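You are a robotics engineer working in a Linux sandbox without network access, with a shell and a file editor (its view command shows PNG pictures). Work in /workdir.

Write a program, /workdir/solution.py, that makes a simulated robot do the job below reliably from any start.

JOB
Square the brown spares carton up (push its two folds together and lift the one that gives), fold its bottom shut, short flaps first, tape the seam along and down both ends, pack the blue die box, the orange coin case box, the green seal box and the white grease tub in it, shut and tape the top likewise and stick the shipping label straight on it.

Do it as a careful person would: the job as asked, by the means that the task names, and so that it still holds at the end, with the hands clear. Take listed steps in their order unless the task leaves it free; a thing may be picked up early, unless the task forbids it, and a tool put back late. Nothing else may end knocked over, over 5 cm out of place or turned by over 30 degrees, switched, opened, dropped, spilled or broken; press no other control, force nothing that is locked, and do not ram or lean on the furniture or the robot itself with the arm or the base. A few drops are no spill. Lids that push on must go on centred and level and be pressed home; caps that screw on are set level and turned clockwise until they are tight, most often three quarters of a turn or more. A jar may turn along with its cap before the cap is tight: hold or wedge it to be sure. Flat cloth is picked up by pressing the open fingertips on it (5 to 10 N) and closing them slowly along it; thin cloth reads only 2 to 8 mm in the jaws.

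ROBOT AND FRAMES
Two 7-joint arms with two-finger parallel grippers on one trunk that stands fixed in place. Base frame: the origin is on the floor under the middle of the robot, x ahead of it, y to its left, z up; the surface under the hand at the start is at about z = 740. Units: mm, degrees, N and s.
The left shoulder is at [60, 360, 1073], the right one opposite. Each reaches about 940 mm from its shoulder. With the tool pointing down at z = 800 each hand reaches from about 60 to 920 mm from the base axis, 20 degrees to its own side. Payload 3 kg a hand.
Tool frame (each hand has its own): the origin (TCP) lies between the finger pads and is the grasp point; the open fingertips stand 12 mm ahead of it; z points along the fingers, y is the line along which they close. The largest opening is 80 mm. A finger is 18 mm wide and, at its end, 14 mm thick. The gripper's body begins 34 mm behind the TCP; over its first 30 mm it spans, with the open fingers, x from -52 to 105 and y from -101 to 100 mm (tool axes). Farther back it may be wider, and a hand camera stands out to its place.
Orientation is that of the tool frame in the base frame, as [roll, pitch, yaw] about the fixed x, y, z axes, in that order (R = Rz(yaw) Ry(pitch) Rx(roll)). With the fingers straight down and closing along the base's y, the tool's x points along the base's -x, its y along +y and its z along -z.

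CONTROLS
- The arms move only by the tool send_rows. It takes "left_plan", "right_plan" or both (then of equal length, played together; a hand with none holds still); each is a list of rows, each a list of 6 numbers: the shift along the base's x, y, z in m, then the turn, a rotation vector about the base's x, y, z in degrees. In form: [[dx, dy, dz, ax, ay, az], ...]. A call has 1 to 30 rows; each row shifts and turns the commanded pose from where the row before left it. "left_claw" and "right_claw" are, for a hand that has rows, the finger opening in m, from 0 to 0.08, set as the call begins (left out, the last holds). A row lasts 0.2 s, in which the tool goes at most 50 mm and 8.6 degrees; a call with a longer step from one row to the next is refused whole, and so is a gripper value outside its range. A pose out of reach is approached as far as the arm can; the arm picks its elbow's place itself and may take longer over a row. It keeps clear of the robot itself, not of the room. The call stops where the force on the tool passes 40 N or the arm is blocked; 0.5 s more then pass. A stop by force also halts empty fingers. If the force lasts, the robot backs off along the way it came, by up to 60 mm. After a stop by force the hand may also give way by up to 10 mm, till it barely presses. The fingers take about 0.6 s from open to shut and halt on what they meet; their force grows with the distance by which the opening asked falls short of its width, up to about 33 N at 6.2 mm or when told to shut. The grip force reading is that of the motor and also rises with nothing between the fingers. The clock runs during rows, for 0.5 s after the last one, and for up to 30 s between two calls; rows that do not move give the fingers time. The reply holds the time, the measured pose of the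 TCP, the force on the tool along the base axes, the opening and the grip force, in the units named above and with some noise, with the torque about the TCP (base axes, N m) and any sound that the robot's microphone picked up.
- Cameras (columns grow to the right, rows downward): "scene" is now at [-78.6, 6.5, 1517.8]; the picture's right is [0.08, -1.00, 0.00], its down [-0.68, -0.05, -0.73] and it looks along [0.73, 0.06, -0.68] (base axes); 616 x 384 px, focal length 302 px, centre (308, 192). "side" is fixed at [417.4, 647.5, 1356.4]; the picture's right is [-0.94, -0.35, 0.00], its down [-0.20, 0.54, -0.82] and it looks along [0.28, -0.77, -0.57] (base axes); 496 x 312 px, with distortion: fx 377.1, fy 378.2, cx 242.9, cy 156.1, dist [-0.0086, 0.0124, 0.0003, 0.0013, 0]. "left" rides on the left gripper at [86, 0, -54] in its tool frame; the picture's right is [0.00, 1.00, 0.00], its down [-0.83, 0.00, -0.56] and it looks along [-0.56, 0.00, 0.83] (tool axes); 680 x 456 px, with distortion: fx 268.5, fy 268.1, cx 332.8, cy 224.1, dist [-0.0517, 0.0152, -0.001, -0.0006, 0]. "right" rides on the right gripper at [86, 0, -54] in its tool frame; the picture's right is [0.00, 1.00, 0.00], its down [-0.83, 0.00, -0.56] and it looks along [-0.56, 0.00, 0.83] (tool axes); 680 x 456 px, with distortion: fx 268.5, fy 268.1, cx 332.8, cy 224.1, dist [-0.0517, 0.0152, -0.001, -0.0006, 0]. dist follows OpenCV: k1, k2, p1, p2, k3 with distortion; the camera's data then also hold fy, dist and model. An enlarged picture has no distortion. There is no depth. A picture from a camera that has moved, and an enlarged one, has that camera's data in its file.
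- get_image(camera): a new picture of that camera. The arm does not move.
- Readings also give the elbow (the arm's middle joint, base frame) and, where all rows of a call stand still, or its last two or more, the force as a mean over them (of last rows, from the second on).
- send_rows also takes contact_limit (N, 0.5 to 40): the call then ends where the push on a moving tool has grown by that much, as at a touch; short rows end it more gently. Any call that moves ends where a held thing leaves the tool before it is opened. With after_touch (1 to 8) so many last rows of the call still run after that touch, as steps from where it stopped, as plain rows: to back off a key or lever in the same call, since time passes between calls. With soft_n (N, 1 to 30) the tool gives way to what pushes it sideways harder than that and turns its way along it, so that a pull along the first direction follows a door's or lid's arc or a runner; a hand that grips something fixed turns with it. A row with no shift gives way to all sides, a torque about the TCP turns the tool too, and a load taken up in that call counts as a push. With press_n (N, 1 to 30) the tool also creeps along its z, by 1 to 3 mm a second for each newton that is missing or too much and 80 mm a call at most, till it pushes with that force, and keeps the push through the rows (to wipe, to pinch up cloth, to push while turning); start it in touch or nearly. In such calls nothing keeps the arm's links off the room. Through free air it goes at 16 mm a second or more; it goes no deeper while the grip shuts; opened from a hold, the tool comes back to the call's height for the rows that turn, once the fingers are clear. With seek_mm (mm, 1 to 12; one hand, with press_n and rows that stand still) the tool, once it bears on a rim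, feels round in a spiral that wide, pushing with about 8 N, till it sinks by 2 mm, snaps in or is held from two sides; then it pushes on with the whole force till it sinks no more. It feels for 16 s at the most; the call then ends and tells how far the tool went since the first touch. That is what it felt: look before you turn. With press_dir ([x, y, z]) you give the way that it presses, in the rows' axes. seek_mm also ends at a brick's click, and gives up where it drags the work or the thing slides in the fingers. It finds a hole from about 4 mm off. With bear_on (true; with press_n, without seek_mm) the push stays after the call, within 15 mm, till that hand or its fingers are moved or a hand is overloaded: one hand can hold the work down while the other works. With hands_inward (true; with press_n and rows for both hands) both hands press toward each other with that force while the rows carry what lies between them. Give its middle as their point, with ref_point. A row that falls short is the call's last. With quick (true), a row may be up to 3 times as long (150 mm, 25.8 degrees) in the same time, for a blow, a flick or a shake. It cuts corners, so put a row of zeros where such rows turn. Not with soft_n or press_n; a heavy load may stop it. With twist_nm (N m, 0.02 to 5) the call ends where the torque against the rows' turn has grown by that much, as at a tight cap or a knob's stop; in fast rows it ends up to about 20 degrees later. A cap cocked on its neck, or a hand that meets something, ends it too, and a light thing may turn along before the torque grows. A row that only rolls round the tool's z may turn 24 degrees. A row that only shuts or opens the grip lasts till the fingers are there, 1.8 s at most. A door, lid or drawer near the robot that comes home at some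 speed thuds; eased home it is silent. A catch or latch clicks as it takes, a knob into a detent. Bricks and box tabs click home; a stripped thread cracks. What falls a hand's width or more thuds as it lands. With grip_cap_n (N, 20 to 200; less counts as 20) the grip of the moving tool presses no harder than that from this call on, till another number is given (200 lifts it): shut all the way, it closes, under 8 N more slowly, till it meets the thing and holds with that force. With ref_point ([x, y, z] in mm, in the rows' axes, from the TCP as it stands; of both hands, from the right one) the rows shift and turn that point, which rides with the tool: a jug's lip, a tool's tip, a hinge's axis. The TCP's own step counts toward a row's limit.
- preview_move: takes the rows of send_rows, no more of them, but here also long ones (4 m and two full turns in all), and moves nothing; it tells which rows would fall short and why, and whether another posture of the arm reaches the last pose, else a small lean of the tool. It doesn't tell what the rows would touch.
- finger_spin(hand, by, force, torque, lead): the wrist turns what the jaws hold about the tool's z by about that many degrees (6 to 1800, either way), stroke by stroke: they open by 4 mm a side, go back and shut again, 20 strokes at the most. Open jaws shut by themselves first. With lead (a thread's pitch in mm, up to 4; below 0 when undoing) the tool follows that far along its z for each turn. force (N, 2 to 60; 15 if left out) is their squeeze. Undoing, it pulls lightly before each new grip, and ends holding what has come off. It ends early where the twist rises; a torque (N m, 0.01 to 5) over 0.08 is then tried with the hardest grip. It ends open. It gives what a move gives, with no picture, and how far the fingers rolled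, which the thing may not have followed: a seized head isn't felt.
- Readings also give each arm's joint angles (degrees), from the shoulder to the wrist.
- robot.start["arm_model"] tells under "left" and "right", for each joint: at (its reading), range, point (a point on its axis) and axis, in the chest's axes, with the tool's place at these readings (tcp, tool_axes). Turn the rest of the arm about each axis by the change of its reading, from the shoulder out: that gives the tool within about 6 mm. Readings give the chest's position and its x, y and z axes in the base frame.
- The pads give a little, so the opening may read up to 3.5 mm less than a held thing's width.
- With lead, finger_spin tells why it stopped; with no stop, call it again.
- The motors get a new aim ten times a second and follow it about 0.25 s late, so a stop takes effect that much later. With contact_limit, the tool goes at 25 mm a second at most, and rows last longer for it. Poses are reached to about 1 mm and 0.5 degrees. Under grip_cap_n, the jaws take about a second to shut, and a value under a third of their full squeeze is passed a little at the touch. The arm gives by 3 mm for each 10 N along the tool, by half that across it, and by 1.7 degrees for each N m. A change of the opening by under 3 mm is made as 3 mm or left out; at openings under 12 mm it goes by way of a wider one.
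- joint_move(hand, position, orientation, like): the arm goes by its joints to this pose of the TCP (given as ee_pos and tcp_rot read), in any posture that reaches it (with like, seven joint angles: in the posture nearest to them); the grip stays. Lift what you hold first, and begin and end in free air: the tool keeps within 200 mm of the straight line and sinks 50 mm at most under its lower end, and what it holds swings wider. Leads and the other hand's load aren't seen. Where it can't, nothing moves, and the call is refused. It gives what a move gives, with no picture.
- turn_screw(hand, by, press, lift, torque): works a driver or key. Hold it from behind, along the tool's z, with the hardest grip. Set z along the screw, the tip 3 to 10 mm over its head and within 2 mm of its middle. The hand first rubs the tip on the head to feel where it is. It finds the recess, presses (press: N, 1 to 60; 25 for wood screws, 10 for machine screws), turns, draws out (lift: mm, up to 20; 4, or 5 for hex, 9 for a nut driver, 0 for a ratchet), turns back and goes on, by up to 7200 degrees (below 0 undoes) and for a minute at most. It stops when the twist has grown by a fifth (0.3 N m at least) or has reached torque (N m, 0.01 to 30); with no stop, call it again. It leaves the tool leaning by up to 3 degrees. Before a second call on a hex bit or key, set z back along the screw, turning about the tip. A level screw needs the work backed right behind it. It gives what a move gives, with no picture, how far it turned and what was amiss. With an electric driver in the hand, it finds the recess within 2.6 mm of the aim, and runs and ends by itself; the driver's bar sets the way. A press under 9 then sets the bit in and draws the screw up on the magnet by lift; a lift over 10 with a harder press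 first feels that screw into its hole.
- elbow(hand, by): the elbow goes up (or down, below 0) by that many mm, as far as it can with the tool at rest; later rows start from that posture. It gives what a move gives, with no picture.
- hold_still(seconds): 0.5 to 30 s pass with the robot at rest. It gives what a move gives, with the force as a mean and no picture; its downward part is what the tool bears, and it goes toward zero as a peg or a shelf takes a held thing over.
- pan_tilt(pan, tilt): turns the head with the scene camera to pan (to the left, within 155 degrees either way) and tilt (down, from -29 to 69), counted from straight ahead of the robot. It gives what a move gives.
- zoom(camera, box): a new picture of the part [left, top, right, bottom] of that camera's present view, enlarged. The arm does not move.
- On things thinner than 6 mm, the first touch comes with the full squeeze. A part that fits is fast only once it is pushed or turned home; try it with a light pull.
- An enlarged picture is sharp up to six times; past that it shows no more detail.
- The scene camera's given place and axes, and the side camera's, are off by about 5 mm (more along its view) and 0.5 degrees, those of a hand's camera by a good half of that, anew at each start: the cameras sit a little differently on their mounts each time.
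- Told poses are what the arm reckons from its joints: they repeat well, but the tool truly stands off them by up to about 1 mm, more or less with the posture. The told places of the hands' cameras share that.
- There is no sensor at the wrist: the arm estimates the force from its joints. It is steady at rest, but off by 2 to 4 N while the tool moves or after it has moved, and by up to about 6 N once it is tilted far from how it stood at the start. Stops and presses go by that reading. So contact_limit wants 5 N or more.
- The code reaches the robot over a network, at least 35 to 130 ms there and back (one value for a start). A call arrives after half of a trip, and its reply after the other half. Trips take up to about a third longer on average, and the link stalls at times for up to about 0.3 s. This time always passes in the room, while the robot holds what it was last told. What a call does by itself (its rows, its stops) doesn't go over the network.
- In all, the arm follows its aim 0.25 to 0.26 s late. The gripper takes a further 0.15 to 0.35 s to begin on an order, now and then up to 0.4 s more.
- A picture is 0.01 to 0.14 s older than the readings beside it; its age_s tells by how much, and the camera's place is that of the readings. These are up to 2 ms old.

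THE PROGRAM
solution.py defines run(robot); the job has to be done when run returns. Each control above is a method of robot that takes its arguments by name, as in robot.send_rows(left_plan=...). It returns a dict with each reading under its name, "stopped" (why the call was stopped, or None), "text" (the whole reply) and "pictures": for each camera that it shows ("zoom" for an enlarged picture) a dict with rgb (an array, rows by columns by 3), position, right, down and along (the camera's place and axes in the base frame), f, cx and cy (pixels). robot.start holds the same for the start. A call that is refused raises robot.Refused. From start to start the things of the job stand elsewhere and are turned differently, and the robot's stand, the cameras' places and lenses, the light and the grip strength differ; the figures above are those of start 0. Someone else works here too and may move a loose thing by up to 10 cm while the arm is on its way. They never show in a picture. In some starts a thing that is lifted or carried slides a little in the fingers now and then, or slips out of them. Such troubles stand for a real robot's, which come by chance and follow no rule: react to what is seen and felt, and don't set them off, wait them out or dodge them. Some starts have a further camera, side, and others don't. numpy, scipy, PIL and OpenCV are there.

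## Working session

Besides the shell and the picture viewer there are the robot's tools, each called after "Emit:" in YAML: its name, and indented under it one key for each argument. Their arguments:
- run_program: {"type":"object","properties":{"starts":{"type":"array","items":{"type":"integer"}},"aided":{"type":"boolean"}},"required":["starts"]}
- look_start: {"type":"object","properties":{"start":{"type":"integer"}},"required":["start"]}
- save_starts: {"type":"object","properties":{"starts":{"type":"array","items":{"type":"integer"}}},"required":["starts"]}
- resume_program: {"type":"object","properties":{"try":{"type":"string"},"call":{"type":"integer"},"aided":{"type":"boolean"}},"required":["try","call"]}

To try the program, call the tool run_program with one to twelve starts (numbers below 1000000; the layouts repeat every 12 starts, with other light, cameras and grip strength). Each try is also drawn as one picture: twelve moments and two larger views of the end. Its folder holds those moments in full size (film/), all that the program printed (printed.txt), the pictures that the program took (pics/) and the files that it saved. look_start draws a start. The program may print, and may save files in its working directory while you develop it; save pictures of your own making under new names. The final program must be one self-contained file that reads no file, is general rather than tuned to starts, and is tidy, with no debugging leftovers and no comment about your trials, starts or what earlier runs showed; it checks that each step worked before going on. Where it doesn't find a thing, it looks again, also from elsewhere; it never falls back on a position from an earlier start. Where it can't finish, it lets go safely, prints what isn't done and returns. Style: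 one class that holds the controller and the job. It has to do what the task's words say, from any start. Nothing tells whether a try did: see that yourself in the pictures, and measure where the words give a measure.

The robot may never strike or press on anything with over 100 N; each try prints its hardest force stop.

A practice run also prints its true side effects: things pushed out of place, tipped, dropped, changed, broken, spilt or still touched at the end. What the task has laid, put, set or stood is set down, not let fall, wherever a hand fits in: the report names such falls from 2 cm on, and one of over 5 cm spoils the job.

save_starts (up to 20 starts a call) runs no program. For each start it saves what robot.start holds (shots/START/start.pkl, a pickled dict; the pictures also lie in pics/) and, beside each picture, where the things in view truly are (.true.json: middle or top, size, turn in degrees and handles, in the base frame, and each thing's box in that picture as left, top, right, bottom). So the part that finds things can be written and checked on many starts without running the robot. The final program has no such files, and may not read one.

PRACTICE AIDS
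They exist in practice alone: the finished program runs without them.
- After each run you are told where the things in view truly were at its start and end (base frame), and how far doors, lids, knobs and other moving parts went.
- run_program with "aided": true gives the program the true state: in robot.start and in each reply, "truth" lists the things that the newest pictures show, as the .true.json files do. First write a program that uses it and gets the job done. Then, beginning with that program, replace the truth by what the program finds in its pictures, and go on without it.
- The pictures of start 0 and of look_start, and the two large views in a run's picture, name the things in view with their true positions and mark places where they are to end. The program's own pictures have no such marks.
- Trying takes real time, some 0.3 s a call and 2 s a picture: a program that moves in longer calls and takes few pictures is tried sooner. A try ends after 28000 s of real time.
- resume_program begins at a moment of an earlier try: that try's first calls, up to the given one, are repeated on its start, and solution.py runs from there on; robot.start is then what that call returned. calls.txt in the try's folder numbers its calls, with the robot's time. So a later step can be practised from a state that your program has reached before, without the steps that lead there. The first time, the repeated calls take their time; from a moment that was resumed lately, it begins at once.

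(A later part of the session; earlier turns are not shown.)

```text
truly, parts that move: brown spares carton front bottom flap turns from 90 (shut) to 0 (open) degrees: 0 at the start, 0 to 90.3 on the way, 90 at the end; brown spares carton left bottom flap turns from 90 (shut) to 0 (open) degrees: 0 at the start, 0 to 149.9 on the way, 89.7 at the end; brown spares carton back bottom flap turns from 90 (shut) to 0 (open) degrees: 0 at the start, 0 to 90.3 on the way, 90 at the end; brown spares carton right bottom flap turns from 90 (shut) to 0 (open) degrees: -0 at the start, -0 to 155.9 on the way, 89.7 at the end; brown spares carton left wall turns from 90 (shut) to 0 (open) degrees: 2 at the start, 2 to 133.9 on the way, 87.6 at the end; brown spares carton back wall turns from 90 (shut) to 0 (open) degrees: 178 at the start, 46.1 to 178 on the way, 92.4 at the end; brown spares carton right wall turns from 90 (shut) to 0 (open) degrees: 2 at the start, 2 to 133.9 on the way, 87.6 at the end; brown spares carton left top flap turns from 90 (shut) to 0 (open) degrees: 0 at the start, 0 to 155.3 on the way, 90.7 at the end

start 48: the program ran to its end; ended at 803 s after 352 calls; force stops 0; side effects: none; picture: runs/083_start48/film.png
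truly, at the start (base frame, mm): brown spares carton middle [731.0, -161.0, 742.0], turned -105.0 degrees; blue die box middle [618.0, 131.0, 760.0], turned -73.0 degrees; brown spares carton inside top [688.0, -149.0, 818.0], turned -105.0 degrees; orange coin case box middle [624.0, 32.0, 757.0], turned -41.0 degrees; green seal box middle [724.0, 100.0, 752.0], turned -23.0 degrees; white grease tub middle [645.0, 223.0, 759.0], turned 169.0 degrees; shipping label middle [839.0, 260.0, 815.0], turned -95.0 degrees; brown spares carton back bottom flap middle [607.0, -283.0, 751.0], turned to 0.0 degrees (shut 90.0, open 0.0); brown spares carton back wall middle [693.0, -306.0, 751.0], turned to 178.0 degrees (shut 90.0, open 0.0); brown spares carton front bottom flap middle [645.0, -138.0, 742.0], turned to 0.0 degrees (shut 90.0, open 0.0); brown spares carton left bottom flap middle [658.0, -105.0, 748.0], turned to 0.0 degrees (shut 90.0, open 0.0); brown spares carton back top flap middle [779.0, -328.0, 751.0], turned to 0.0 degrees (shut 90.0, open 0.0); brown spares carton left wall middle [740.0, -127.0, 748.0], turned to 2.0 degrees (shut 90.0, open 0.0); label feeder middle [865.0, 257.0, 777.0], turned -95.0 degrees; brown spares carton front top flap middle [817.0, -183.0, 742.0], turned to 0.0 degrees (shut 90.0, open 0.0); brown spares carton left top flap middle [822.0, -148.0, 748.0], turned to 0.0 degrees (shut 90.0, open 0.0)
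truly, at the end (base frame, mm): brown spares carton middle [629.0, -184.0, 792.0], turned 168.0 degrees; blue die box middle [634.0, -155.0, 765.0], turned -13.0 degrees; brown spares carton inside top [645.0, -109.0, 748.0], turned 168.0 degrees; orange coin case box middle [644.0, -89.0, 761.0], turned -102.0 degrees; green seal box middle [646.0, -85.0, 791.0], turned -102.0 degrees; white grease tub middle [634.0, -154.0, 804.0], turned 170.0 degrees; shipping label middle [648.0, -73.0, 845.0], turned -100.0 degrees; brown spares carton back top flap middle [647.0, -70.0, 843.0], turned to 90.2 degrees (shut 90.0, open 0.0); brown spares carton front top flap middle [637.0, -147.0, 843.0], turned to 90.1 degrees (shut 90.0, open 0.0); brown spares carton right top flap middle [570.0, -91.0, 839.0], turned to 90.4 degrees (shut 90.0, open 0.0); brown spares carton back wall middle [655.0, -33.0, 792.0], turned to 92.5 degrees (shut 90.0, open 0.0)
truly, parts that move: brown spares carton back bottom flap turns from 90 (shut) to 0 (open) degrees: 0 at the start, 0 to 90.3 on the way, 90 at the end; brown spares carton back wall turns from 90 (shut) to 0 (open) degrees: 178 at the start, 46 to 178 on the way, 92.5 at the end; brown spares carton front bottom flap turns from 90 (shut) to 0 (open) degrees: 0 at the start, 0 to 90.3 on the way, 90 at the end; brown spares carton left bottom flap turns from 90 (shut) to 0 (open) degrees: 0 at the start, 0 to 152.9 on the way, 89.7 at the end; brown spares carton back top flap turns from 90 (shut) to 0 (open) degrees: 0 at the start, -130.5 to 90.3 on the way, 90.2 at the end; brown spares carton left wall turns from 90 (shut) to 0 (open) degrees: 2 at the start, 2 to 134 on the way, 87.5 at the end; brown spares carton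 front top flap turns from 90 (shut) to 0 (open) degrees: 0 at the start, -131 to 90.3 on the way, 90.1 at the end; brown spares carton left top flap turns from 90 (shut) to 0 (open) degrees: 0 at the start, 0 to 155 on the way, 90.6 at the end

start 49: the program ran to its end; ended at 864 s after 364 calls; force stops 0; side effects: none; picture: runs/083_start49/film.png
truly, at the start (base frame, mm): brown spares carton middle [779.0, -288.0, 742.0], turned -108.0 degrees; blue die box middle [766.0, -56.0, 760.0], turned -111.0 degrees; brown spares carton inside top [737.0, -274.0, 818.0], turned -108.0 degrees; orange coin case box middle [800.0, 133.0, 757.0], turned 7.0 degrees; green seal box middle [689.0, 45.0, 752.0], turned 58.0 degrees; white grease tub middle [849.0, -109.0, 759.0], turned 0.0 degrees; shipping label middle [891.0, 54.0, 815.0], turned -94.0 degrees; brown spares carton back bottom flap middle [648.0, -402.0, 751.0], turned to 0.0 degrees (shut 90.0, open 0.0); brown spares carton right bottom flap middle [641.0, -437.0, 744.0], turned to -0.0 degrees (shut 90.0, open 0.0); brown spares carton front bottom flap middle [695.0, -260.0, 742.0], turned to 0.0 degrees (shut 90.0, open 0.0); brown spares carton back wall middle [732.0, -430.0, 751.0], turned to 178.0 degrees (shut 90.0, open 0.0); brown spares carton left bottom flap middle [710.0, -228.0, 748.0], turned to 0.0 degrees (shut 90.0, open 0.0); brown spares carton right wall middle [721.0, -464.0, 744.0], turned to 2.0 degrees (shut 90.0, open 0.0); brown spares carton left wall middle [790.0, -255.0, 748.0], turned to 2.0 degrees (shut 90.0, open 0.0); brown spares carton back top flap middle [817.0, -458.0, 751.0], turned to 0.0 degrees (shut 90.0, open 0.0); brown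 spares carton right top flap middle [802.0, -490.0, 744.0], turned to -0.0 degrees (shut 90.0, open 0.0)
truly, at the end (base frame, mm): brown spares carton middle [660.0, -289.0, 792.0], turned 167.0 degrees; blue die box middle [666.0, -256.0, 765.0], turned -13.0 degrees; brown spares carton inside top [677.0, -214.0, 748.0], turned 167.0 degrees; orange coin case box middle [678.0, -191.0, 761.0], turned 78.0 degrees; green seal box middle [680.0, -186.0, 791.0], turned 78.0 degrees; white grease tub middle [666.0, -256.0, 804.0], turned -104.0 degrees; shipping label middle [677.0, -179.0, 845.0], turned -102.0 degrees; brown spares carton front top flap middle [669.0, -252.0, 843.0], turned to 90.2 degrees (shut 90.0, open 0.0); brown spares carton right top flap middle [602.0, -196.0, 839.0], turned to 90.0 degrees (shut 90.0, open 0.0); brown spares carton right wall middle [565.0, -189.0, 792.0], turned to 87.5 degrees (shut 90.0, open 0.0); brown spares carton left top flap middle [745.0, -231.0, 839.0], turned to 90.0 degrees (shut 90.0, open 0.0); brown spares carton back top flap middle [679.0, -175.0, 843.0], turned to 90.2 degrees (shut 90.0, open 0.0); brown spares carton front bottom flap middle [669.0, -252.0, 742.0], turned to 90.0 degrees (shut 90.0, open 0.0)
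truly, parts that move: brown spares carton back bottom flap turns from 90 (shut) to 0 (open) degrees: 0 at the start, -0.5 to 90.3 on the way, 90 at the end; brown spares carton right bottom flap turns from 90 (shut) to 0 (open) degrees: -0 at the start, -0 to 158 on the way, 89.7 at the end; brown spares carton front bottom flap turns from 90 (shut) to 0 (open) degrees: 0 at the start, -0.1 to 90.3 on the way, 90 at the end; brown spares carton back wall turns from 90 (shut) to 0 (open) degrees: 178 at the start, 46.6 to 178 on the way, 92.5 at the end; brown spares carton left bottom flap turns from 90 (shut) to 0 (open) degrees: 0 at the start, 0 to 149.4 on the way, 89.7 at the end; brown spares carton right wall turns from 90 (shut) to 0 (open) degrees: 2 at the start, 2 to 133.4 on the way, 87.5 at the end; brown spares carton left wall turns from 90 (shut) to 0 (open) degrees: 2 at the start, 2 to 133.4 on the way, 87.5 at the end; brown spares carton back top flap turns from 90 (shut) to 0 (open) degrees: 0 at the start, -128.4 to 90.3 on the way, 90.2 at the end

start 50: the program ran to its end; ended at 835 s after 347 calls; force stops 0; side effects: none; picture: runs/083_start50/film.png
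truly, at the start (base frame, mm): brown spares carton middle [744.0, -262.0, 742.0], turned -77.0 degrees; blue die box middle [649.0, 120.0, 760.0], turned 111.0 degrees; brown spares carton inside top [701.0, -272.0, 818.0], turned -77.0 degrees; orange coin case box middle [741.0, 237.0, 757.0], turned 103.0 degrees; green seal box middle [744.0, -64.0, 752.0], turned -52.0 degrees; white grease tub middle [729.0, 45.0, 759.0], turned -98.0 degrees; shipping label middle [870.0, 94.0, 815.0], turned -67.0 degrees; brown spares carton left bottom flap middle [654.0, -247.0, 748.0], turned to 0.0 degrees (shut 90.0, open 0.0); brown spares carton front bottom flap middle [658.0, -282.0, 742.0], turned to 0.0 degrees (shut 90.0, open 0.0); label feeder middle [894.0, 105.0, 777.0], turned -67.0 degrees; brown spares carton back bottom flap middle [691.0, -428.0, 751.0], turned to 0.0 degrees (shut 90.0, open 0.0); brown spares carton left wall middle [737.0, -228.0, 748.0], turned to 2.0 degrees (shut 90.0, open 0.0); brown spares carton right bottom flap middle [702.0, -461.0, 744.0], turned to -0.0 degrees (shut 90.0, open 0.0)
truly, at the end (base frame, mm): brown spares carton middle [620.0, -290.0, 792.0], turned 170.0 degrees; blue die box middle [625.0, -257.0, 765.0], turned 170.0 degrees; brown spares carton inside top [633.0, -214.0, 748.0], turned 170.0 degrees; orange coin case box middle [634.0, -193.0, 761.0], turned 80.0 degrees; green seal box middle [635.0, -190.0, 791.0], turned 79.0 degrees; white grease tub middle [624.0, -259.0, 804.0], turned -94.0 degrees; shipping label middle [631.0, -176.0, 845.0], turned -98.0 degrees; brown spares carton front top flap middle [627.0, -252.0, 843.0], turned to 90.2 degrees (shut 90.0, open 0.0); brown spares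 carton right top flap middle [558.0, -199.0, 839.0], turned to 90.6 degrees (shut 90.0, open 0.0); brown spares carton left top flap middle [703.0, -228.0, 838.0], turned to 91.5 degrees (shut 90.0, open 0.0); brown spares carton back top flap middle [634.0, -175.0, 843.0], turned to 90.2 degrees (shut 90.0, open 0.0); brown spares carton right wall middle [520.0, -194.0, 792.0], turned to 87.5 degrees (shut 90.0, open 0.0); brown spares carton front bottom flap middle [627.0, -252.0, 742.0], turned to 90.0 degrees (shut 90.0, open 0.0); brown spares carton left wall middle [740.0, -232.0, 792.0], turned to 87.5 degrees (shut 90.0, open 0.0)
truly, parts that move: brown spares carton left bottom flap turns from 90 (shut) to 0 (open) degrees: 0 at the start, 0 to 149.1 on the way, 89.7 at the end; brown spares carton front bottom flap turns from 90 (shut) to 0 (open) degrees: 0 at the start, -0.1 to 90.3 on the way, 90 at the end; brown spares carton back bottom flap turns from 90 (shut) to 0 (open) degrees: 0 at the start, 0 to 90.3 on the way, 90 at the end; brown spares carton left wall turns from 90 (shut) to 0 (open) degrees: 2 at the start, 2 to 134 on the way, 87.5 at the end; brown spares carton right bottom flap turns from 90 (shut) to 0 (open) degrees: -0 at the start, -0 to 158.1 on the way, 89.7 at the end; brown spares carton back wall turns from 90 (shut) to 0 (open) degrees: 178 at the start, 46 to 178 on the way, 92.5 at the end; brown spares carton back top flap turns from 90 (shut) to 0 (open) degrees: 0 at the start, -128.7 to 90.3 on the way, 90.2 at the end; brown spares carton front top flap turns from 90 (shut) to 0 (open) degrees: 0 at the start, -130.5 to 90.4 on the way, 90.2 at the end

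start 51: the program ran to its end; ended at 785 s after 361 calls; force stops 0; side effects: sp carton back top is still touched; sp carton front top is still touched; picture: runs/083_start51/film.png
truly, at the start (base frame, mm): brown spares carton middle [774.0, -256.0, 742.0], turned -112.0 degrees; blue die box middle [672.0, 71.0, 760.0], turned 82.0 degrees; brown spares carton inside top [732.0, -240.0, 818.0], turned -112.0 degrees; orange coin case box middle [763.0, 204.0, 757.0], turned -12.0 degrees; green seal box middle [591.0, 237.0, 752.0], turned 98.0 degrees; white grease tub middle [649.0, -78.0, 759.0], turned 80.0 degrees; shipping label middle [856.0, -19.0, 815.0], turned -70.0 degrees; brown spares carton back bottom flap middle [636.0, -363.0, 751.0], turned to 0.0 degrees (shut 90.0, open 0.0); brown spares carton right bottom flap middle [627.0, -397.0, 744.0], turned to -0.0 degrees (shut 90.0, open 0.0); brown spares carton front bottom flap middle [691.0, -223.0, 742.0], turned to 0.0 degrees (shut 90.0, open 0.0); brown spares carton left bottom flap middle [708.0, -192.0, 748.0], turned to 0.0 degrees (shut 90.0, open 0.0); brown spares carton back wall middle [719.0, -395.0, 751.0], turned to 178.0 degrees (shut 90.0, open 0.0); brown spares carton right wall middle [706.0, -428.0, 744.0], turned to 2.0 degrees (shut 90.0, open 0.0); brown spares carton left wall middle [787.0, -223.0, 748.0], turned to 2.0 degrees (shut 90.0, open 0.0); brown spares carton back top flap middle [801.0, -428.0, 751.0], turned to 0.0 degrees (shut 90.0, open 0.0); brown spares carton right top flap middle [785.0, -459.0, 744.0], turned to -0.0 degrees (shut 90.0, open 0.0)
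truly, at the end (base frame, mm): brown spares carton middle [628.0, -181.0, 792.0], turned 169.0 degrees; blue die box middle [634.0, -150.0, 765.0], turned -11.0 degrees; brown spares carton inside top [644.0, -105.0, 749.0], turned 169.0 degrees; orange coin case box middle [644.0, -85.0, 762.0], turned 78.0 degrees; green seal box middle [645.0, -84.0, 792.0], turned 78.0 degrees; white grease tub middle [635.0, -150.0, 804.0], turned -22.0 degrees; shipping label middle [856.0, -19.0, 815.0], turned -70.0 degrees; brown spares carton right top flap middle [569.0, -89.0, 840.0], turned to 90.5 degrees (shut 90.0, open 0.0); brown spares carton right wall middle [531.0, -83.0, 793.0], turned to 87.5 degrees (shut 90.0, open 0.0); brown spares carton back top flap middle [645.0, -67.0, 847.0], turned to 86.1 degrees (shut 90.0, open 0.0); brown spares carton front top flap middle [636.0, -144.0, 846.0], turned to 86.0 degrees (shut 90.0, open 0.0); red tape gun middle [822.0, -281.0, 769.0], turned 172.0 degrees; brown spares carton right bottom flap middle [569.0, -88.0, 746.0], turned to 89.7 degrees (shut 90.0, open 0.0); brown spares carton back wall middle [653.0, -29.0, 794.0], turned to 92.5 degrees (shut 90.0, open 0.0); brown spares carton back bottom flap middle [645.0, -66.0, 743.0], turned to 89.3 degrees (shut 90.0, open 0.0); brown spares carton front bottom flap middle [636.0, -143.0, 742.0], turned to 89.3 degrees (shut 90.0, open 0.0)
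truly, parts that move: brown spares carton back bottom flap turns from 90 (shut) to 0 (open) degrees: 0 at the start, 0 to 89.8 on the way, 89.3 at the end; brown spares carton right bottom flap turns from 90 (shut) to 0 (open) degrees: -0 at the start, -0 to 160.2 on the way, 89.7 at the end; brown spares carton front bottom flap turns from 90 (shut) to 0 (open) degrees: 0 at the start, 0 to 89.9 on the way, 89.3 at the end; brown spares carton left bottom flap turns from 90 (shut) to 0 (open) degrees: 0 at the start, 0 to 147.5 on the way, 89.7 at the end; brown spares carton back wall turns from 90 (shut) to 0 (open) degrees: 178 at the start, 46.4 to 178 on the way, 92.5 at the end; brown spares carton right wall turns from 90 (shut) to 0 (open) degrees: 2 at the start, 2 to 133.6 on the way, 87.5 at the end; brown spares carton left wall turns from 90 (shut) to 0 (open) degrees: 2 at the start, 2 to 133.6 on the way, 87.4 at the end; brown spares carton back top flap turns from 90 (shut) to 0 (open) degrees: 0 at the start, -130.8 to 90.3 on the way, 86.1 at the end

start 52: the program ran to its end; ended at 1058 s after 439 calls; force stops 0; side effects: none; picture: runs/083_start52/film.png
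truly, at the start (base frame, mm): brown spares carton middle [740.0, -195.0, 742.0], turned -90.0 degrees; blue die box middle [602.0, -34.0, 760.0], turned -86.0 degrees; brown spares carton inside top [695.0, -195.0, 818.0], turned -90.0 degrees; orange coin case box middle [739.0, 206.0, 757.0], turned -27.0 degrees; green seal box middle [602.0, 131.0, 752.0], turned 76.0 degrees; white grease tub middle [848.0, -49.0, 759.0], turned -10.0 degrees; shipping label middle [845.0, 90.0, 815.0], turned -90.0 degrees; brown spares carton back bottom flap middle [651.0, -345.0, 751.0], turned to 0.0 degrees (shut 90.0, open 0.0); brown spares carton front bottom flap middle [651.0, -195.0, 742.0], turned to 0.0 degrees (shut 90.0, open 0.0); brown spares carton left bottom flap middle [655.0, -160.0, 748.0], turned to 0.0 degrees (shut 90.0, open 0.0); brown spares carton back wall middle [740.0, -345.0, 751.0], turned to 178.0 degrees (shut 90.0, open 0.0); label feeder middle [871.0, 90.0, 777.0], turned -90.0 degrees; brown spares carton left wall middle [740.0, -160.0, 748.0], turned to 2.0 degrees (shut 90.0, open 0.0); brown spares carton back top flap middle [829.0, -345.0, 751.0], turned to 0.0 degrees (shut 90.0, open 0.0); brown spares carton front top flap middle [829.0, -195.0, 742.0], turned to 0.0 degrees (shut 90.0, open 0.0); brown spares carton left top flap middle [825.0, -160.0, 748.0], turned to 0.0 degrees (shut 90.0, open 0.0)
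truly, at the end (base frame, mm): brown spares carton middle [616.0, -289.0, 792.0], turned 169.0 degrees; blue die box middle [621.0, -258.0, 765.0], turned -12.0 degrees; brown spares carton inside top [630.0, -214.0, 748.0], turned 169.0 degrees; orange coin case box middle [630.0, -192.0, 761.0], turned -102.0 degrees; green seal box middle [631.0, -188.0, 791.0], turned 79.0 degrees; white grease tub middle [621.0, -258.0, 804.0], turned -110.0 degrees; shipping label middle [631.0, -179.0, 845.0], turned -99.0 degrees; brown spares carton front top flap middle [623.0, -252.0, 843.0], turned to 90.2 degrees (shut 90.0, open 0.0); brown spares carton right top flap middle [555.0, -197.0, 839.0], turned to 89.9 degrees (shut 90.0, open 0.0); brown spares carton left top flap middle [699.0, -229.0, 838.0], turned to 91.2 degrees (shut 90.0, open 0.0); brown spares carton back top flap middle [632.0, -175.0, 843.0], turned to 90.2 degrees (shut 90.0, open 0.0); brown spares carton right wall middle [518.0, -191.0, 792.0], turned to 87.5 degrees (shut 90.0, open 0.0); red tape gun middle [754.0, -610.0, 769.0], turned 10.0 degrees; brown spares carton front bottom flap middle [623.0, -251.0, 742.0], turned to 90.0 degrees (shut 90.0, open 0.0); brown spares carton left wall middle [737.0, -235.0, 792.0], turned to 87.5 degrees (shut 90.0, open 0.0)
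truly, parts that move: brown spares carton back bottom flap turns from 90 (shut) to 0 (open) degrees: 0 at the start, 0 to 90.3 on the way, 90 at the end; brown spares carton front bottom flap turns from 90 (shut) to 0 (open) degrees: 0 at the start, 0 to 90.3 on the way, 90 at the end; brown spares carton left bottom flap turns from 90 (shut) to 0 (open) degrees: 0 at the start, 0 to 149.2 on the way, 89.7 at the end; brown spares carton back wall turns from 90 (shut) to 0 (open) degrees: 178 at the start, 46.4 to 178 on the way, 92.5 at the end; brown spares carton left wall turns from 90 (shut) to 0 (open) degrees: 2 at the start, 2 to 133.6 on the way, 87.5 at the end; brown spares carton back top flap turns from 90 (shut) to 0 (open) degrees: 0 at the start, -128.6 to 90.3 on the way, 90.2 at the end; brown spares carton front top flap turns from 90 (shut) to 0 (open) degrees: 0 at the start, -129.9 to 90.3 on the way, 90.2 at the end; brown spares carton left top flap turns from 90 (shut) to 0 (open) degrees: 0 at the start, 0 to 155.7 on the way, 91.2 at the end

start 53: the program ran to its end; ended at 848 s after 364 calls; force stops 0; side effects: none; picture: runs/083_start53/film.png
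truly, at the start (base frame, mm): blue die box middle [637.0, -22.0, 760.0], turned 30.0 degrees; brown spares carton inside top [643.0, -273.0, 818.0], turned -91.0 degrees; orange coin case box middle [785.0, 179.0, 757.0], turned -136.0 degrees; green seal box middle [742.0, 63.0, 752.0], turned 88.0 degrees; white grease tub middle [761.0, -83.0, 759.0], turned -122.0 degrees; shipping label middle [873.0, -28.0, 815.0], turned -108.0 degrees; brown spares carton front bottom flap middle [599.0, -272.0, 742.0], turned to 0.0 degrees (shut 90.0, open 0.0); brown spares carton left bottom flap middle [603.0, -237.0, 748.0], turned to 0.0 degrees (shut 90.0, open 0.0); brown spares carton back bottom flap middle [597.0, -422.0, 751.0], turned to 0.0 degrees (shut 90.0, open 0.0); brown spares carton right bottom flap middle [600.0, -457.0, 744.0], turned to -0.0 degrees (shut 90.0, open 0.0); brown spares carton left wall middle [688.0, -238.0, 748.0], turned to 2.0 degrees (shut 90.0, open 0.0); brown spares carton back wall middle [686.0, -423.0, 751.0], turned to 178.0 degrees (shut 90.0, open 0.0); brown spares carton left top flap middle [773.0, -239.0, 748.0], turned to 0.0 degrees (shut 90.0, open 0.0); brown spares carton front top flap middle [776.0, -274.0, 742.0], turned to 0.0 degrees (shut 90.0, open 0.0)
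truly, at the end (base frame, mm): brown spares carton middle [611.0, -287.0, 792.0], turned 167.0 degrees; blue die box middle [617.0, -257.0, 765.0], turned -13.0 degrees; brown spares carton inside top [628.0, -213.0, 748.0], turned 167.0 degrees; orange coin case box middle [630.0, -192.0, 761.0], turned -102.0 degrees; green seal box middle [631.0, -186.0, 791.0], turned 78.0 degrees; white grease tub middle [617.0, -254.0, 804.0], turned 45.0 degrees; shipping label middle [630.0, -179.0, 845.0], turned -102.0 degrees; brown spares carton front top flap middle [619.0, -250.0, 843.0], turned to 90.2 degrees (shut 90.0, open 0.0); brown spares carton right top flap middle [553.0, -194.0, 839.0], turned to 89.9 degrees (shut 90.0, open 0.0); brown spares carton left top flap middle [696.0, -230.0, 839.0], turned to 90.9 degrees (shut 90.0, open 0.0); brown spares carton back top flap middle [630.0, -174.0, 843.0], turned to 90.2 degrees (shut 90.0, open 0.0); red tape gun middle [742.0, -603.0, 769.0], turned 11.0 degrees; brown spares carton right wall middle [516.0, -187.0, 792.0], turned to 87.5 degrees (shut 90.0, open 0.0); brown spares carton front bottom flap middle [619.0, -250.0, 742.0], turned to 90.0 degrees (shut 90.0, open 0.0); brown spares carton left wall middle [734.0, -237.0, 792.0], turned to 87.5 degrees (shut 90.0, open 0.0)
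truly, parts that move: brown spares carton front bottom flap turns from 90 (shut) to 0 (open) degrees: 0 at the start, 0 to 90.3 on the way, 90 at the end; brown spares carton left bottom flap turns from 90 (shut) to 0 (open) degrees: 0 at the start, 0 to 151.2 on the way, 89.7 at the end; brown spares carton back bottom flap turns from 90 (shut) to 0 (open) degrees: 0 at the start, -0.1 to 90.3 on the way, 90 at the end; brown spares carton right bottom flap turns from 90 (shut) to 0 (open) degrees: -0 at the start, -0 to 156 on the way, 89.7 at the end; brown spares carton left wall turns from 90 (shut) to 0 (open) degrees: 2 at the start, 2 to 133.8 on the way, 87.5 at the end; brown spares carton back wall turns from 90 (shut) to 0 (open) degrees: 178 at the start, 46.2 to 178 on the way, 92.5 at the end; brown spares carton left top flap turns from 90 (shut) to 0 (open) degrees: 0 at the start, 0 to 155.4 on the way, 90.9 at the end; brown spares carton front top flap turns from 90 (shut) to 0 (open) degrees: 0 at the start, -129.1 to 90.3 on the way, 90.2 at the end

start 54: the program ran to its end; ended at 895 s after 382 calls; force stops 0; side effects: none; picture: runs/083_start54/film.png
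truly, at the start (base frame, mm): brown spares carton middle [740.0, -195.0, 742.0], turned -90.0 degrees; blue die box middle [631.0, 43.0, 760.0], turned 98.0 degrees; brown spares carton inside top [695.0, -195.0, 818.0], turned -90.0 degrees; orange coin case box middle [756.0, 55.0, 757.0], turned -59.0 degrees; green seal box middle [618.0, 190.0, 752.0], turned 16.0 degrees; white grease tub middle [783.0, -30.0, 759.0], turned 105.0 degrees; shipping label middle [845.0, 90.0, 815.0], turned -90.0 degrees; brown spares carton back bottom flap middle [651.0, -345.0, 751.0], turned to 0.0 degrees (shut 90.0, open 0.0); brown spares carton back wall middle [740.0, -345.0, 751.0], turned to 178.0 degrees (shut 90.0, open 0.0); brown spares carton front bottom flap middle [651.0, -195.0, 742.0], turned to 0.0 degrees (shut 90.0, open 0.0); brown spares carton left bottom flap middle [655.0, -160.0, 748.0], turned to 0.0 degrees (shut 90.0, open 0.0); brown spares carton left wall middle [740.0, -160.0, 748.0], turned to 2.0 degrees (shut 90.0, open 0.0); brown spares carton back top flap middle [829.0, -345.0, 751.0], turned to 0.0 degrees (shut 90.0, open 0.0); brown spares carton front top flap middle [829.0, -195.0, 742.0], turned to 0.0 degrees (shut 90.0, open 0.0); brown spares carton left top flap middle [825.0, -160.0, 748.0], turned to 0.0 degrees (shut 90.0, open 0.0); red tape gun middle [754.0, -606.0, 769.0], turned 10.0 degrees
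truly, at the end (base frame, mm): brown spares carton middle [611.0, -290.0, 792.0], turned 168.0 degrees; blue die box middle [617.0, -258.0, 765.0], turned 168.0 degrees; brown spares carton inside top [627.0, -215.0, 748.0], turned 168.0 degrees; orange coin case box middle [628.0, -194.0, 761.0], turned -102.0 degrees; green seal box middle [629.0, -189.0, 791.0], turned 79.0 degrees; white grease tub middle [616.0, -259.0, 804.0], turned -89.0 degrees; shipping label middle [628.0, -181.0, 845.0], turned -101.0 degrees; brown spares carton front top flap middle [619.0, -253.0, 843.0], turned to 90.3 degrees (shut 90.0, open 0.0); brown spares carton right top flap middle [552.0, -197.0, 839.0], turned to 90.0 degrees (shut 90.0, open 0.0); brown spares carton left top flap middle [696.0, -231.0, 837.0], turned to 92.6 degrees (shut 90.0, open 0.0); brown spares carton back top flap middle [629.0, -176.0, 843.0], turned to 90.2 degrees (shut 90.0, open 0.0); brown spares carton right wall middle [515.0, -191.0, 792.0], turned to 87.5 degrees (shut 90.0, open 0.0); red tape gun middle [758.0, -606.0, 769.0], turned 10.0 degrees; brown spares carton front bottom flap middle [619.0, -252.0, 742.0], turned to 90.0 degrees (shut 90.0, open 0.0); brown spares carton left wall middle [733.0, -237.0, 792.0], turned to 87.5 degrees (shut 90.0, open 0.0)
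truly, parts that move: brown spares carton back bottom flap turns from 90 (shut) to 0 (open) degrees: 0 at the start, 0 to 90.3 on the way, 90 at the end; brown spares carton back wall turns from 90 (shut) to 0 (open) degrees: 178 at the start, 46.5 to 178 on the way, 92.5 at the end; brown spares carton front bottom flap turns from 90 (shut) to 0 (open) degrees: 0 at the start, 0 to 90.3 on the way, 90 at the end; brown spares carton left bottom flap turns from 90 (shut) to 0 (open) degrees: 0 at the start, 0 to 151.4 on the way, 89.7 at the end; brown spares carton left wall turns from 90 (shut) to 0 (open) degrees: 2 at the start, 2 to 133.5 on the way, 87.5 at the end; brown spares carton back top flap turns from 90 (shut) to 0 (open) degrees: 0 at the start, -128.3 to 90.3 on the way, 90.2 at the end; brown spares carton front top flap turns from 90 (shut) to 0 (open) degrees: 0 at the start, -129.3 to 90.4 on the way, 90.3 at the end; brown spares carton left top flap turns from 90 (shut) to 0 (open) degrees: 0 at the start, 0 to 158 on the way, 92.6 at the end

start 55: the program ran to its end; ended at 1233 s after 514 calls; force stops 0; side effects: none; picture: runs/083_start55/film.png
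truly, at the start (base frame, mm): brown spares carton middle [697.0, -230.0, 742.0], turned -100.0 degrees; blue die box middle [628.0, -48.0, 760.0], turned -16.0 degrees; brown spares carton inside top [654.0, -222.0, 818.0], turned -100.0 degrees; orange coin case box middle [638.0, 75.0, 757.0], turned -170.0 degrees; green seal box middle [721.0, 201.0, 752.0], turned 88.0 degrees; white grease tub middle [757.0, 55.0, 759.0], turned 48.0 degrees; shipping label middle [855.0, 32.0, 815.0], turned -87.0 degrees; brown spares carton back bottom flap middle [583.0, -361.0, 751.0], turned to 0.0 degrees (shut 90.0, open 0.0); brown spares carton front bottom flap middle [610.0, -214.0, 742.0], turned to 0.0 degrees (shut 90.0, open 0.0); brown spares carton back wall middle [671.0, -377.0, 751.0], turned to 178.0 degrees (shut 90.0, open 0.0); brown spares carton left bottom flap middle [620.0, -180.0, 748.0], turned to 0.0 degrees (shut 90.0, open 0.0); brown spares carton right wall middle [665.0, -412.0, 744.0], turned to 2.0 degrees (shut 90.0, open 0.0); brown spares carton left wall middle [704.0, -195.0, 748.0], turned to 2.0 degrees (shut 90.0, open 0.0); brown spares carton back top flap middle [758.0, -393.0, 751.0], turned to 0.0 degrees (shut 90.0, open 0.0); label feeder middle [881.0, 34.0, 777.0], turned -87.0 degrees; brown spares carton front top flap middle [785.0, -245.0, 742.0], turned to 0.0 degrees (shut 90.0, open 0.0)
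truly, at the end (base frame, mm): brown spares carton middle [612.0, -287.0, 792.0], turned 166.0 degrees; blue die box middle [619.0, -255.0, 765.0], turned -14.0 degrees; brown spares carton inside top [631.0, -213.0, 748.0], turned 166.0 degrees; orange coin case box middle [633.0, -190.0, 761.0], turned -104.0 degrees; green seal box middle [634.0, -187.0, 791.0], turned 77.0 degrees; white grease tub middle [622.0, -255.0, 804.0], turned 123.0 degrees; shipping label middle [631.0, -177.0, 845.0], turned -102.0 degrees; brown spares carton front top flap middle [621.0, -250.0, 843.0], turned to 90.2 degrees (shut 90.0, open 0.0); brown spares carton right top flap middle [556.0, -193.0, 839.0], turned to 90.4 degrees (shut 90.0, open 0.0); brown spares carton left top flap middle [699.0, -231.0, 839.0], turned to 90.0 degrees (shut 90.0, open 0.0); brown spares carton back top flap middle [634.0, -174.0, 843.0], turned to 90.2 degrees (shut 90.0, open 0.0); brown spares carton right wall middle [519.0, -186.0, 792.0], turned to 87.6 degrees (shut 90.0, open 0.0); brown spares carton front bottom flap middle [621.0, -250.0, 742.0], turned to 90.0 degrees (shut 90.0, open 0.0); red tape gun middle [786.0, -594.0, 769.0], turned 16.0 degrees; brown spares carton left wall middle [736.0, -238.0, 792.0], turned to 87.6 degrees (shut 90.0, open 0.0)
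truly, parts that move: brown spares carton back bottom flap turns from 90 (shut) to 0 (open) degrees: 0 at the start, 0 to 90.3 on the way, 90 at the end; brown spares carton front bottom flap turns from 90 (shut) to 0 (open) degrees: 0 at the start, 0 to 90.3 on the way, 90 at the end; brown spares carton back wall turns from 90 (shut) to 0 (open) degrees: 178 at the start, 45.7 to 178 on the way, 92.4 at the end; brown spares carton left bottom flap turns from 90 (shut) to 0 (open) degrees: 0 at the start, 0 to 151.3 on the way, 89.7 at the end; brown spares carton right wall turns from 90 (shut) to 0 (open) degrees: 2 at the start, 2 to 134.3 on the way, 87.6 at the end; brown spares carton left wall turns from 90 (shut) to 0 (open) degrees: 2 at the start, 2 to 134.3 on the way, 87.6 at the end; brown spares carton back top flap turns from 90 (shut) to 0 (open) degrees: 0 at the start, -129.2 to 90.3 on the way, 90.2 at the end; brown spares carton front top flap turns from 90 (shut) to 0 (open) degrees: 0 at the start, -131.9 to 90.3 on the way, 90.2 at the end

start 56: the program ran to its end; ended at 885 s after 384 calls; force stops 0; side effects: none; picture: runs/083_start56/film.png
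truly, at the start (base frame, mm): brown spares carton middle [696.0, -210.0, 742.0], turned -94.0 degrees; blue die box middle [684.0, -40.0, 760.0], turned -161.0 degrees; brown spares carton inside top [651.0, -207.0, 818.0], turned -94.0 degrees; orange coin case box middle [696.0, 220.0, 757.0], turned 128.0 degrees; green seal box middle [714.0, 88.0, 752.0], turned 151.0 degrees; white grease tub middle [877.0, -55.0, 759.0], turned -67.0 degrees; shipping label middle [838.0, 151.0, 815.0], turned -87.0 degrees; brown spares carton back bottom flap middle [597.0, -354.0, 751.0], turned to 0.0 degrees (shut 90.0, open 0.0); brown spares carton right bottom flap middle [598.0, -389.0, 744.0], turned to -0.0 degrees (shut 90.0, open 0.0); brown spares carton back wall middle [685.0, -360.0, 751.0], turned to 178.0 degrees (shut 90.0, open 0.0); brown spares carton front bottom flap middle [607.0, -204.0, 742.0], turned to 0.0 degrees (shut 90.0, open 0.0); brown spares carton right wall middle [683.0, -395.0, 744.0], turned to 2.0 degrees (shut 90.0, open 0.0); brown spares carton left bottom flap middle [614.0, -169.0, 748.0], turned to 0.0 degrees (shut 90.0, open 0.0); brown spares carton left wall middle [698.0, -175.0, 748.0], turned to 2.0 degrees (shut 90.0, open 0.0); brown spares carton back top flap middle [774.0, -366.0, 751.0], turned to 0.0 degrees (shut 90.0, open 0.0); brown spares carton right top flap middle [767.0, -401.0, 744.0], turned to -0.0 degrees (shut 90.0, open 0.0)
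truly, at the end (base frame, mm): brown spares carton middle [629.0, -187.0, 792.0], turned 167.0 degrees; blue die box middle [635.0, -156.0, 765.0], turned 166.0 degrees; brown spares carton inside top [646.0, -112.0, 748.0], turned 167.0 degrees; orange coin case box middle [647.0, -91.0, 761.0], turned 78.0 degrees; green seal box middle [649.0, -88.0, 791.0], turned -103.0 degrees; white grease tub middle [637.0, -156.0, 804.0], turned -171.0 degrees; shipping label middle [650.0, -73.0, 845.0], turned -101.0 degrees; red tape gun middle [759.0, -562.0, 769.0], turned -4.0 degrees; brown spares carton front top flap middle [637.0, -150.0, 843.0], turned to 89.8 degrees (shut 90.0, open 0.0); brown spares carton back top flap middle [649.0, -73.0, 843.0], turned to 90.0 degrees (shut 90.0, open 0.0); brown spares carton right top flap middle [571.0, -93.0, 839.0], turned to 90.8 degrees (shut 90.0, open 0.0); brown spares carton back wall middle [657.0, -36.0, 792.0], turned to 92.5 degrees (shut 90.0, open 0.0)
truly, parts that move: brown spares carton back bottom flap turns from 90 (shut) to 0 (open) degrees: 0 at the start, -0.1 to 90.4 on the way, 90 at the end; brown spares carton right bottom flap turns from 90 (shut) to 0 (open) degrees: -0 at the start, -0 to 156.7 on the way, 89.7 at the end; brown spares carton back wall turns from 90 (shut) to 0 (open) degrees: 178 at the start, 46.1 to 178 on the way, 92.5 at the end; brown spares carton front bottom flap turns from 90 (shut) to 0 (open) degrees: 0 at the start, -0.3 to 90.3 on the way, 90 at the end; brown spares carton right wall turns from 90 (shut) to 0 (open) degrees: 2 at the start, 2 to 133.9 on the way, 87.5 at the end; brown spares carton left bottom flap turns from 90 (shut) to 0 (open) degrees: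 0 at the start, 0 to 151.5 on the way, 89.7 at the end; brown spares carton left wall turns from 90 (shut) to 0 (open) degrees: 2 at the start, 2 to 133.9 on the way, 87.5 at the end; brown spares carton back top flap turns from 90 (shut) to 0 (open) degrees: 0 at the start, -129.7 to 90.3 on the way, 90 at the end
```

```bash
cd /workdir; dev/sm 083; dev/lg 083_start51 9 all | head -70
```

```text
45: 5:c+100/100 6:cartong0.84 7:cartong0.84 9:gung0.74 9:c-100/85 9:c-97/85x2 9:c+99/100 L u -0 v 32 angle -0.2  DONE 1223
46: 5:F20@hold_beside_ 5:c-98/40 5:gung0.72 5:far end 0 True 5:c+98/100 9:gung0.66 9:far end 0 False 9:c+97/100 L u 0 v 34 angle -0.6  DONE 1082
47: 2:cartong0.82 5:c+100/100 6:cartong0.84 7:blue>69 7:#240SLIP in carton green None ( 7:green>453 7:green>294 9:#336SLIP 9:gun>257 9:gung0.72 9:gun>260 9:c+98/100 L u 1 v 34 angle -0.4  DONE 1089
48: 5:c+99/100 9:gung0.68 9:#279SLIP 9:gun>125 9:gun>134 9:c+100/100 L u -3 v 32 angle 1.2  DONE 803
49: 4:#119OOR 5:c+99/100 9:c+97/100 L u 0 v 34 angle 0.5  DONE 864
50: 5:c+100/100 9:c+98/100 L u -1 v 33 angle 0.1  DONE 835
51: 1:#46SLIP 5:gung0.74 5:#139SLIP 5:gun>97 5:gung0.70 5:gun>101 5:c+100/100 9:#303SLIP 9:gun>346 9:#309OORx18 FAIL@9 RuntimeError: cannot take the tape gun
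52: 5:c+100/100 9:c+100/100 L u 2 v 32 angle -0.6  DONE 1058
53: 5:c+100/100 7:green>158 9:c+100/100 L u 1 v 33 angle -0.2  DONE 848
54: 1:green>59 5:c+100/100 9:c+100/90 L u 1 v 33 angle -0.4  DONE 895
55: 5:far end 0 Falsex2 5:near end 0 Falsex3 5:far end 0 True 5:near end 0 Falsex3 5:far end 0 True 5:F21@hold_beside_ 5:near end 0 Falsex5 5:c+100/100 9:far end 0 Falsex2 9:near end 0 Falsex2 9:c+100/100 L u 0 v 33 angle -0.2  DONE 1232
56: 5:c+98/100 7:#223SLIP in carton orange None  7:orange>93 9:#315SLIP 9:gun>84 9:gung0.72 9:gun>85 9:c+97/100 L u -0 v 33 angle 0.9  DONE 885
== 9 tape the top @292 650s
#293 654s swing r[ 720 -611  921] w80 
  gun [ 815.4 -610.9] -0.4 g0.93
#295 656s swing r[ 815 -611  830] w80 
  gun [ 811.8 -611. ] -0.5 g0.80 err [-6.2  0. ] 0.5
#297 658s swing r[ 814 -611  815] w52 
#298 660s grip_gun r[ 813 -611  770] w52 
#299 662s grip_gun r[ 814 -611  770] F[-1 -1  4] w22 
#300 664s rise r[ 814 -611  800] F[ 0  0 -6] w22 
#301 666s swing r[ 736 -480  810] F[ 0  0 -5] w22 
#302 670s lay_tape r[ 748 -469 1019] F[ 0  0 -5] w22 
   !! 303 ['stopped in row 4 (right hand): the held thing left the tool
#303 672s lay_tape r[ 760 -331 1080] w0 
#304 675s holds_gun r[ 759 -331 1080] w80 
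#305 676s draw_back r[ 765 -345 1095] w80 
#306 678s draw_back r[ 765 -344 1195] w80 
#307 684s swing r[ 718 -331  920] w80 
  gun [ 856.3 -267.8] 173.3 g0.88
   !! 309 ['right hand OOR: row 22 (row 22: the arm is stretched; short by 20.0 mm and 4.0 degrees)']
#309 689s swing r[ 843 -290  838] w80 
  gun [ 864.2 -270.7] 173.3 g0.90 err [ 4.7 -2.7] 1.3
   !! 311 ['right hand OOR: row 1 (row 1: the arm is stretched; short by 33.0 mm and 6.0 degrees)']
#311 691s swing r[ 843 -290  838] w52 
   !! 312 ['right hand OOR: row 1 (row 1: the arm is stretched; short by 4.0 mm and 0.0 degrees)']
#312 692s grip_gun r[ 843 -290  837] w52 
#313 693s grip_gun r[ 843 -290  837] w52 
#314 694s rise r[ 843 -290  871] w52 
#315 696s grip_gun r[ 843 -290  871] w80 
#316 701s swing r[ 719 -272  920] w80 
  gun [ 856.4 -268. ] 172.8 g0.90
   !! 318 ['right hand OOR: row 22 (row 22: the arm is stretched; short by 21.0 mm and 4.0 degrees)']
#318 707s swing r[ 843 -285  839] w80 
  gun [ 864.9 -270.6] 173.1 g0.88 err [ 5.4 -2.7] 1.1
   !! 320 ['right hand OOR: row 1 (row 1: the arm is stretched; short by 33.0 mm and 6.0 degrees)']
#320 709s swing r[ 843 -285  838] w52 
   !! 321 ['right hand OOR: row 1 (row 1: the arm is stretched; short by 4.0 mm and 0.0 degrees)']
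#321 710s grip_gun r[ 843 -286  838] w52 
#322 711s grip_gun r[ 843 -286  838] w52 
#323 712s rise r[ 843 -286  870] w52 
#324 714s grip_gun r[ 844 -286  870] w80 
#325 719s swing r[ 719 -271  921] w80 
  gun [ 856.3 -268.1] 172.8 g0.90
   !! 327 ['right hand OOR: row 22 (row 22: the arm is stretched; short by 20.0 mm and 4.0 degrees)']
#327 726s swing r[ 844 -284  838] w80 
  gun [ 864.7 -271. ] 173.4 g0.90 err [ 5.1 -3. ] 1.4
   !! 329 ['right hand OOR: row 1 (row 1: the arm is stretched; short by 33.0 mm and 6.0 degrees)']
#329 727s swing r[ 844 -284  839] w52 
   !! 330 ['right hand OOR: row 1 (row 1: the arm is stretched; short by 5.0 mm and 0.0 degrees)']
#330 728s grip_gun r[ 844 -284  838] w52 
#331 730s grip_gun r[ 844 -284  838] w52 
#332 731s rise r[ 844 -284  869] w52 
#333 732s grip_gun r[ 844 -284  870] w80 
#334 738s swing r[ 719 -272  920] w80 
  gun [ 856.2 -268. ] 172.9 g0.89
   !! 336 ['right hand OOR: row 22 (row 22: the arm is stretched; short by 21.0 mm and 4.0 degrees)']
#336 743s swing r[ 843 -285  838] w80 
  gun [ 864.8 -270.7] 173.1 g0.89 err [ 5.2 -2.8] 1.1
   !! 338 ['right hand OOR: row 1 (row 1: the arm is stretched; short by 33.0 mm and 6.0 degrees)']
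#338 745s swing r[ 843 -285  839] w52 
   !! 339 ['right hand OOR: row 1 (row 1: the arm is stretched; short by 4.0 mm and 0.0 degrees)']
#339 746s grip_gun r[ 843 -285  838] w52 
#340 747s grip_gun r[ 843 -285  838] w52 
#341 748s rise r[ 843 -284  870] w52 
#342 750s grip_gun r[ 843 -284  870] w80 
#343 755s swing r[ 719 -270  920] w80 
  gun [ 855.9 -267.9] 172.9 g0.90
   !! 345 ['right hand OOR: row 22 (row 22: the arm is stretched; short by 20.0 mm and 4.0 degrees)']
#345 761s swing r[ 844 -283  839] w80 
  gun [ 864.7 -270.8] 173.3 g0.86 err [ 5.1 -2.9] 1.3
   !! 347 ['right hand OOR: row 1 (row 1: the arm is stretched; short by 33.0 mm and 6.0 degrees)']
```

```bash
cd /workdir; cat dev/tabs.py; python3 dev/tabs.py 083; ls runs/083_start51 runs/083_start51/film; dev/lg 083_start55 5 | head -60
```

```text
exec(open('/workdir/dev/off.py').read())
import re,os
pre=sys.argv[1]
j=CartonJob(Mock(0)); ims=[]
for d in sorted(glob.glob(f'/workdir/runs/{pre}_start*'),key=lambda s:int(s.split('start')[1])):
    L=open(d+'/log.txt').read().split('\n')
    calls=open(d+'/calls.txt').read().split('\n')
    for i,l in enumerate(L):
        if l.startswith('  cover'):
            c=next(x for x in L[i::-1] if x.startswith('  carton [')); m=re.match(r'  carton \[\s*(\S+)\s+(\S+)\s*\] (\S+)',c); mid=vec(float(m[1]),float(m[2]),740); yaw=float(m[3])
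            tr=next(x for x in L[i::-1] if x.startswith('   carton [')); 
            z=float(L[i-1].split(']')[0].split()[-1]); top=920.4 if z>1010 else 847.8
            pos=np.array([float(x) for x in L[i-1].split('r[')[1].split(']')[0].split()])
            best=None
            for f in glob.glob(d+'/pics/*_right.json'):
                c=json.load(open(f)); R=np.column_stack([c['right'],c['down'],c['along']])@CAM.T; p=np.array(c['position'])-R@vec(86,0,-54); e=np.linalg.norm(p-pos)
                if best is None or e<best[0]: best=e,f
            j.mount['right']=pickle.load(open(d+'/cp5.pkl','rb'))['mount']['right']; j.table_tone=pickle.load(open(d+'/cp5.pkl','rb'))['table_tone']
            v=view_from(j,best[1][:-5]+'.png',80); ev=evidence(v,'tape')
            pts=block((-113.4,),np.arange(-12,13,4.),top-740-np.arange(0,110.)); P=placed([pts],*mid[:2],yaw)[0]
            s=(sample(v,ev,P).reshape(7,110)>0).mean(axis=0)>0.5
            k=10
            while k<109 and s[k:k+3].any(): k+=1
            print(d[-7:],'bottom' if top>900 else 'top',k,tr.split('|')[1][-30:])
start45 bottom 65 =90 lbf=90 rbf=93? lw=87 rw=87
start45 top 109 f=90 ltf=91 rtf=90 lw=88 rw=88
start45 top 109 f=90 ltf=91 rtf=90 lw=88 rw=88
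start45 top 109 f=90 ltf=90 rtf=90 lw=88 rw=88
start45 top 109 f=90 ltf=90 rtf=90 lw=88 rw=88
start46 bottom 23 =90 lbf=90 rbf=92? lw=87 rw=87
start46 bottom 64 =90 lbf=90 rbf=92? lw=87 rw=87
start46 top 109 f=90 ltf=91 rtf=91 lw=88 rw=88
start47 bottom 64 f=90 lbf=90 rbf=91 lw=87 rw=87
start47 top 109 f=90 ltf=91 rtf=90 lw=88 rw=88
start48 bottom 61 =90 lbf=90 rbf=90? lw=88 rw=88
start48 top 109 f=90 ltf=91 rtf=90 lw=88 rw=88
start49 bottom 61 f=90 lbf=90 rbf=93 lw=87 rw=87
start49 top 109 f=90 ltf=90 rtf=90 lw=88 rw=88
start50 bottom 63 =90 lbf=90 rbf=93? lw=87 rw=87
start50 top 109 f=90 ltf=92 rtf=91 lw=88 rw=88
start51 bottom 61 f=89 lbf=90 rbf=94 lw=87 rw=87
start52 bottom 62 =90 lbf=90 rbf=91? lw=87 rw=87
start52 top 109 f=90 ltf=91 rtf=90 lw=88 rw=88
start53 bottom 58 =90 lbf=90 rbf=91? lw=87 rw=87
start53 top 107 f=90 ltf=91 rtf=90 lw=88 rw=88
start54 bottom 62 =90 lbf=90 rbf=92? lw=87 rw=87
start54 top 109 f=90 ltf=93 rtf=90 lw=88 rw=88
start55 bottom 60 =90 lbf=90 rbf=91? lw=88 rw=88
start55 top 44 f=90 ltf=90 rtf=90 lw=88 rw=88
start56 bottom 63 f=90 lbf=90 rbf=92 lw=87 rw=87
start56 top 109 f=90 ltf=90 rtf=91 lw=88 rw=88
runs/083_start51:
calls.txt
cp0.pkl
cp1.pkl
cp2.pkl
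cp3.pkl
cp4.pkl
cp5.pkl
cp6.pkl
cp7.pkl
cp8.pkl
cp9.pkl
film
film.png
log.txt
pics
printed.txt
solution.py

runs/083_start51/film:
00_0s.png
01_38s.png
02_62s.png
03_99s.png
04_147s.png
05_189s.png
06_274s.png
07_347s.png
08_483s.png
09_670s.png
10_745s.png
11_785s.png
== 5 tape the bottom @119 259s
  gun [ 744.9 -620.3] 16.1 g0.94 err [-1.1  0.7] 1.1
  gun [ 740.  -622.7] 15.4 g0.89 err [-6.  -1.7] 0.4
  in hand 18.2 [0.  0.  1.5] true 18.7 [-2.1 -0.4  2.2]
  listen far end 0 False
  listen far end 0 False
  listen far end 1 True
  listen far half 3 True
  listen near half 5 True
  listen near end 0 False
   q right [-28 -24  71 164 160  66 -34]
  listen near end 0 False
   q right [-24 -19  65 163 158  64 -39]
  listen near end 0 False
   q right [-26 -18  65 162 157  64 -39]
  in hand 18.2 [-5.4  0.   1.5] true 18.2 [-11.    0.3   3.7]
  gun [ 751.6 -620.5] 16.2 g0.93
  gun [ 751.5 -620.7] 16.0 g0.94 err [-2.3 -0.7] -0.0
  gun [ 747.4 -622.2] 15.7 g0.85 err [-6.4 -2.2] -0.3
  in hand 18.2 [0.  0.  1.5] true 18.1 [-4.8 -0.6  1.6]
  listen far end 0 True
  listen far half 3 True
  listen near half 5 True
  listen near end 0 False
   q right [-16 -16  56 163 158  62 -43]
  listen near end 0 False
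   q right [-17 -15  56 162 157  62 -43]
  listen near end 0 False
   q right [-17 -14  55 162 156  62 -44]
  in hand 18.2 [-4.4  0.   1.5] true 18.1 [-8.8  0.3  3.3]
  gun [ 750.1 -620.8] 16.0 g0.93
  gun [ 750.4 -620.9] 16.1 g0.94 err [-2.3 -0.9] 0.1
  gun [ 745.8 -622.5] 15.8 g0.89 err [-7.  -2.4] -0.2
  in hand 18.2 [0.  0.  1.5] true 18.3 [-3.8 -0.8  2.1]
  listen far end 0 True
  listen far half 3 True
  listen near half 5 True
  listen near end 0 False
   q right [-13 -15  53 163 158  62 -46]
  listen near end 0 False
   q right [-13 -13  52 162 156  61 -45]
  listen near end 0 False
   q right [-14 -12  51 162 155  61 -45]
  in hand 15.0 [-2.5  0.   1.5] true 14.2 [2.  0.4 0.3]
  gun [ 738.8 -624.1] 15.8 g0.94
  gun [ 739.3 -624.2] 15.7 g0.94
  gun [ 735.3 -625.7] 15.4 g0.85 err [-6.4 -2.6] -0.6
  in hand 18.2 [0.  0.  1.5] true 18.6 [-3.   0.2  2.1]
  listen far end 1 True
  listen far half 3 True
  listen near half 5 True
  listen near end 0 False
   q right [-13 -15  52 163 157  61 -44]
  listen near end 0 False
   q right [-13 -14  52 162 156  61 -44]
  listen near end 1 True
   q right [-14 -13  51 162 155  61 -44]
  in hand 18.2 [-3.3  0.   1.5] true 18.2 [-7.6  0.4  2.9]
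  gun [ 749.7 -620.8] 15.4 g0.93
  carton [ 655.4 -108.6] -19.6 [] grade 0.93 err u 0.2 v 1.6 yaw -1.6
```

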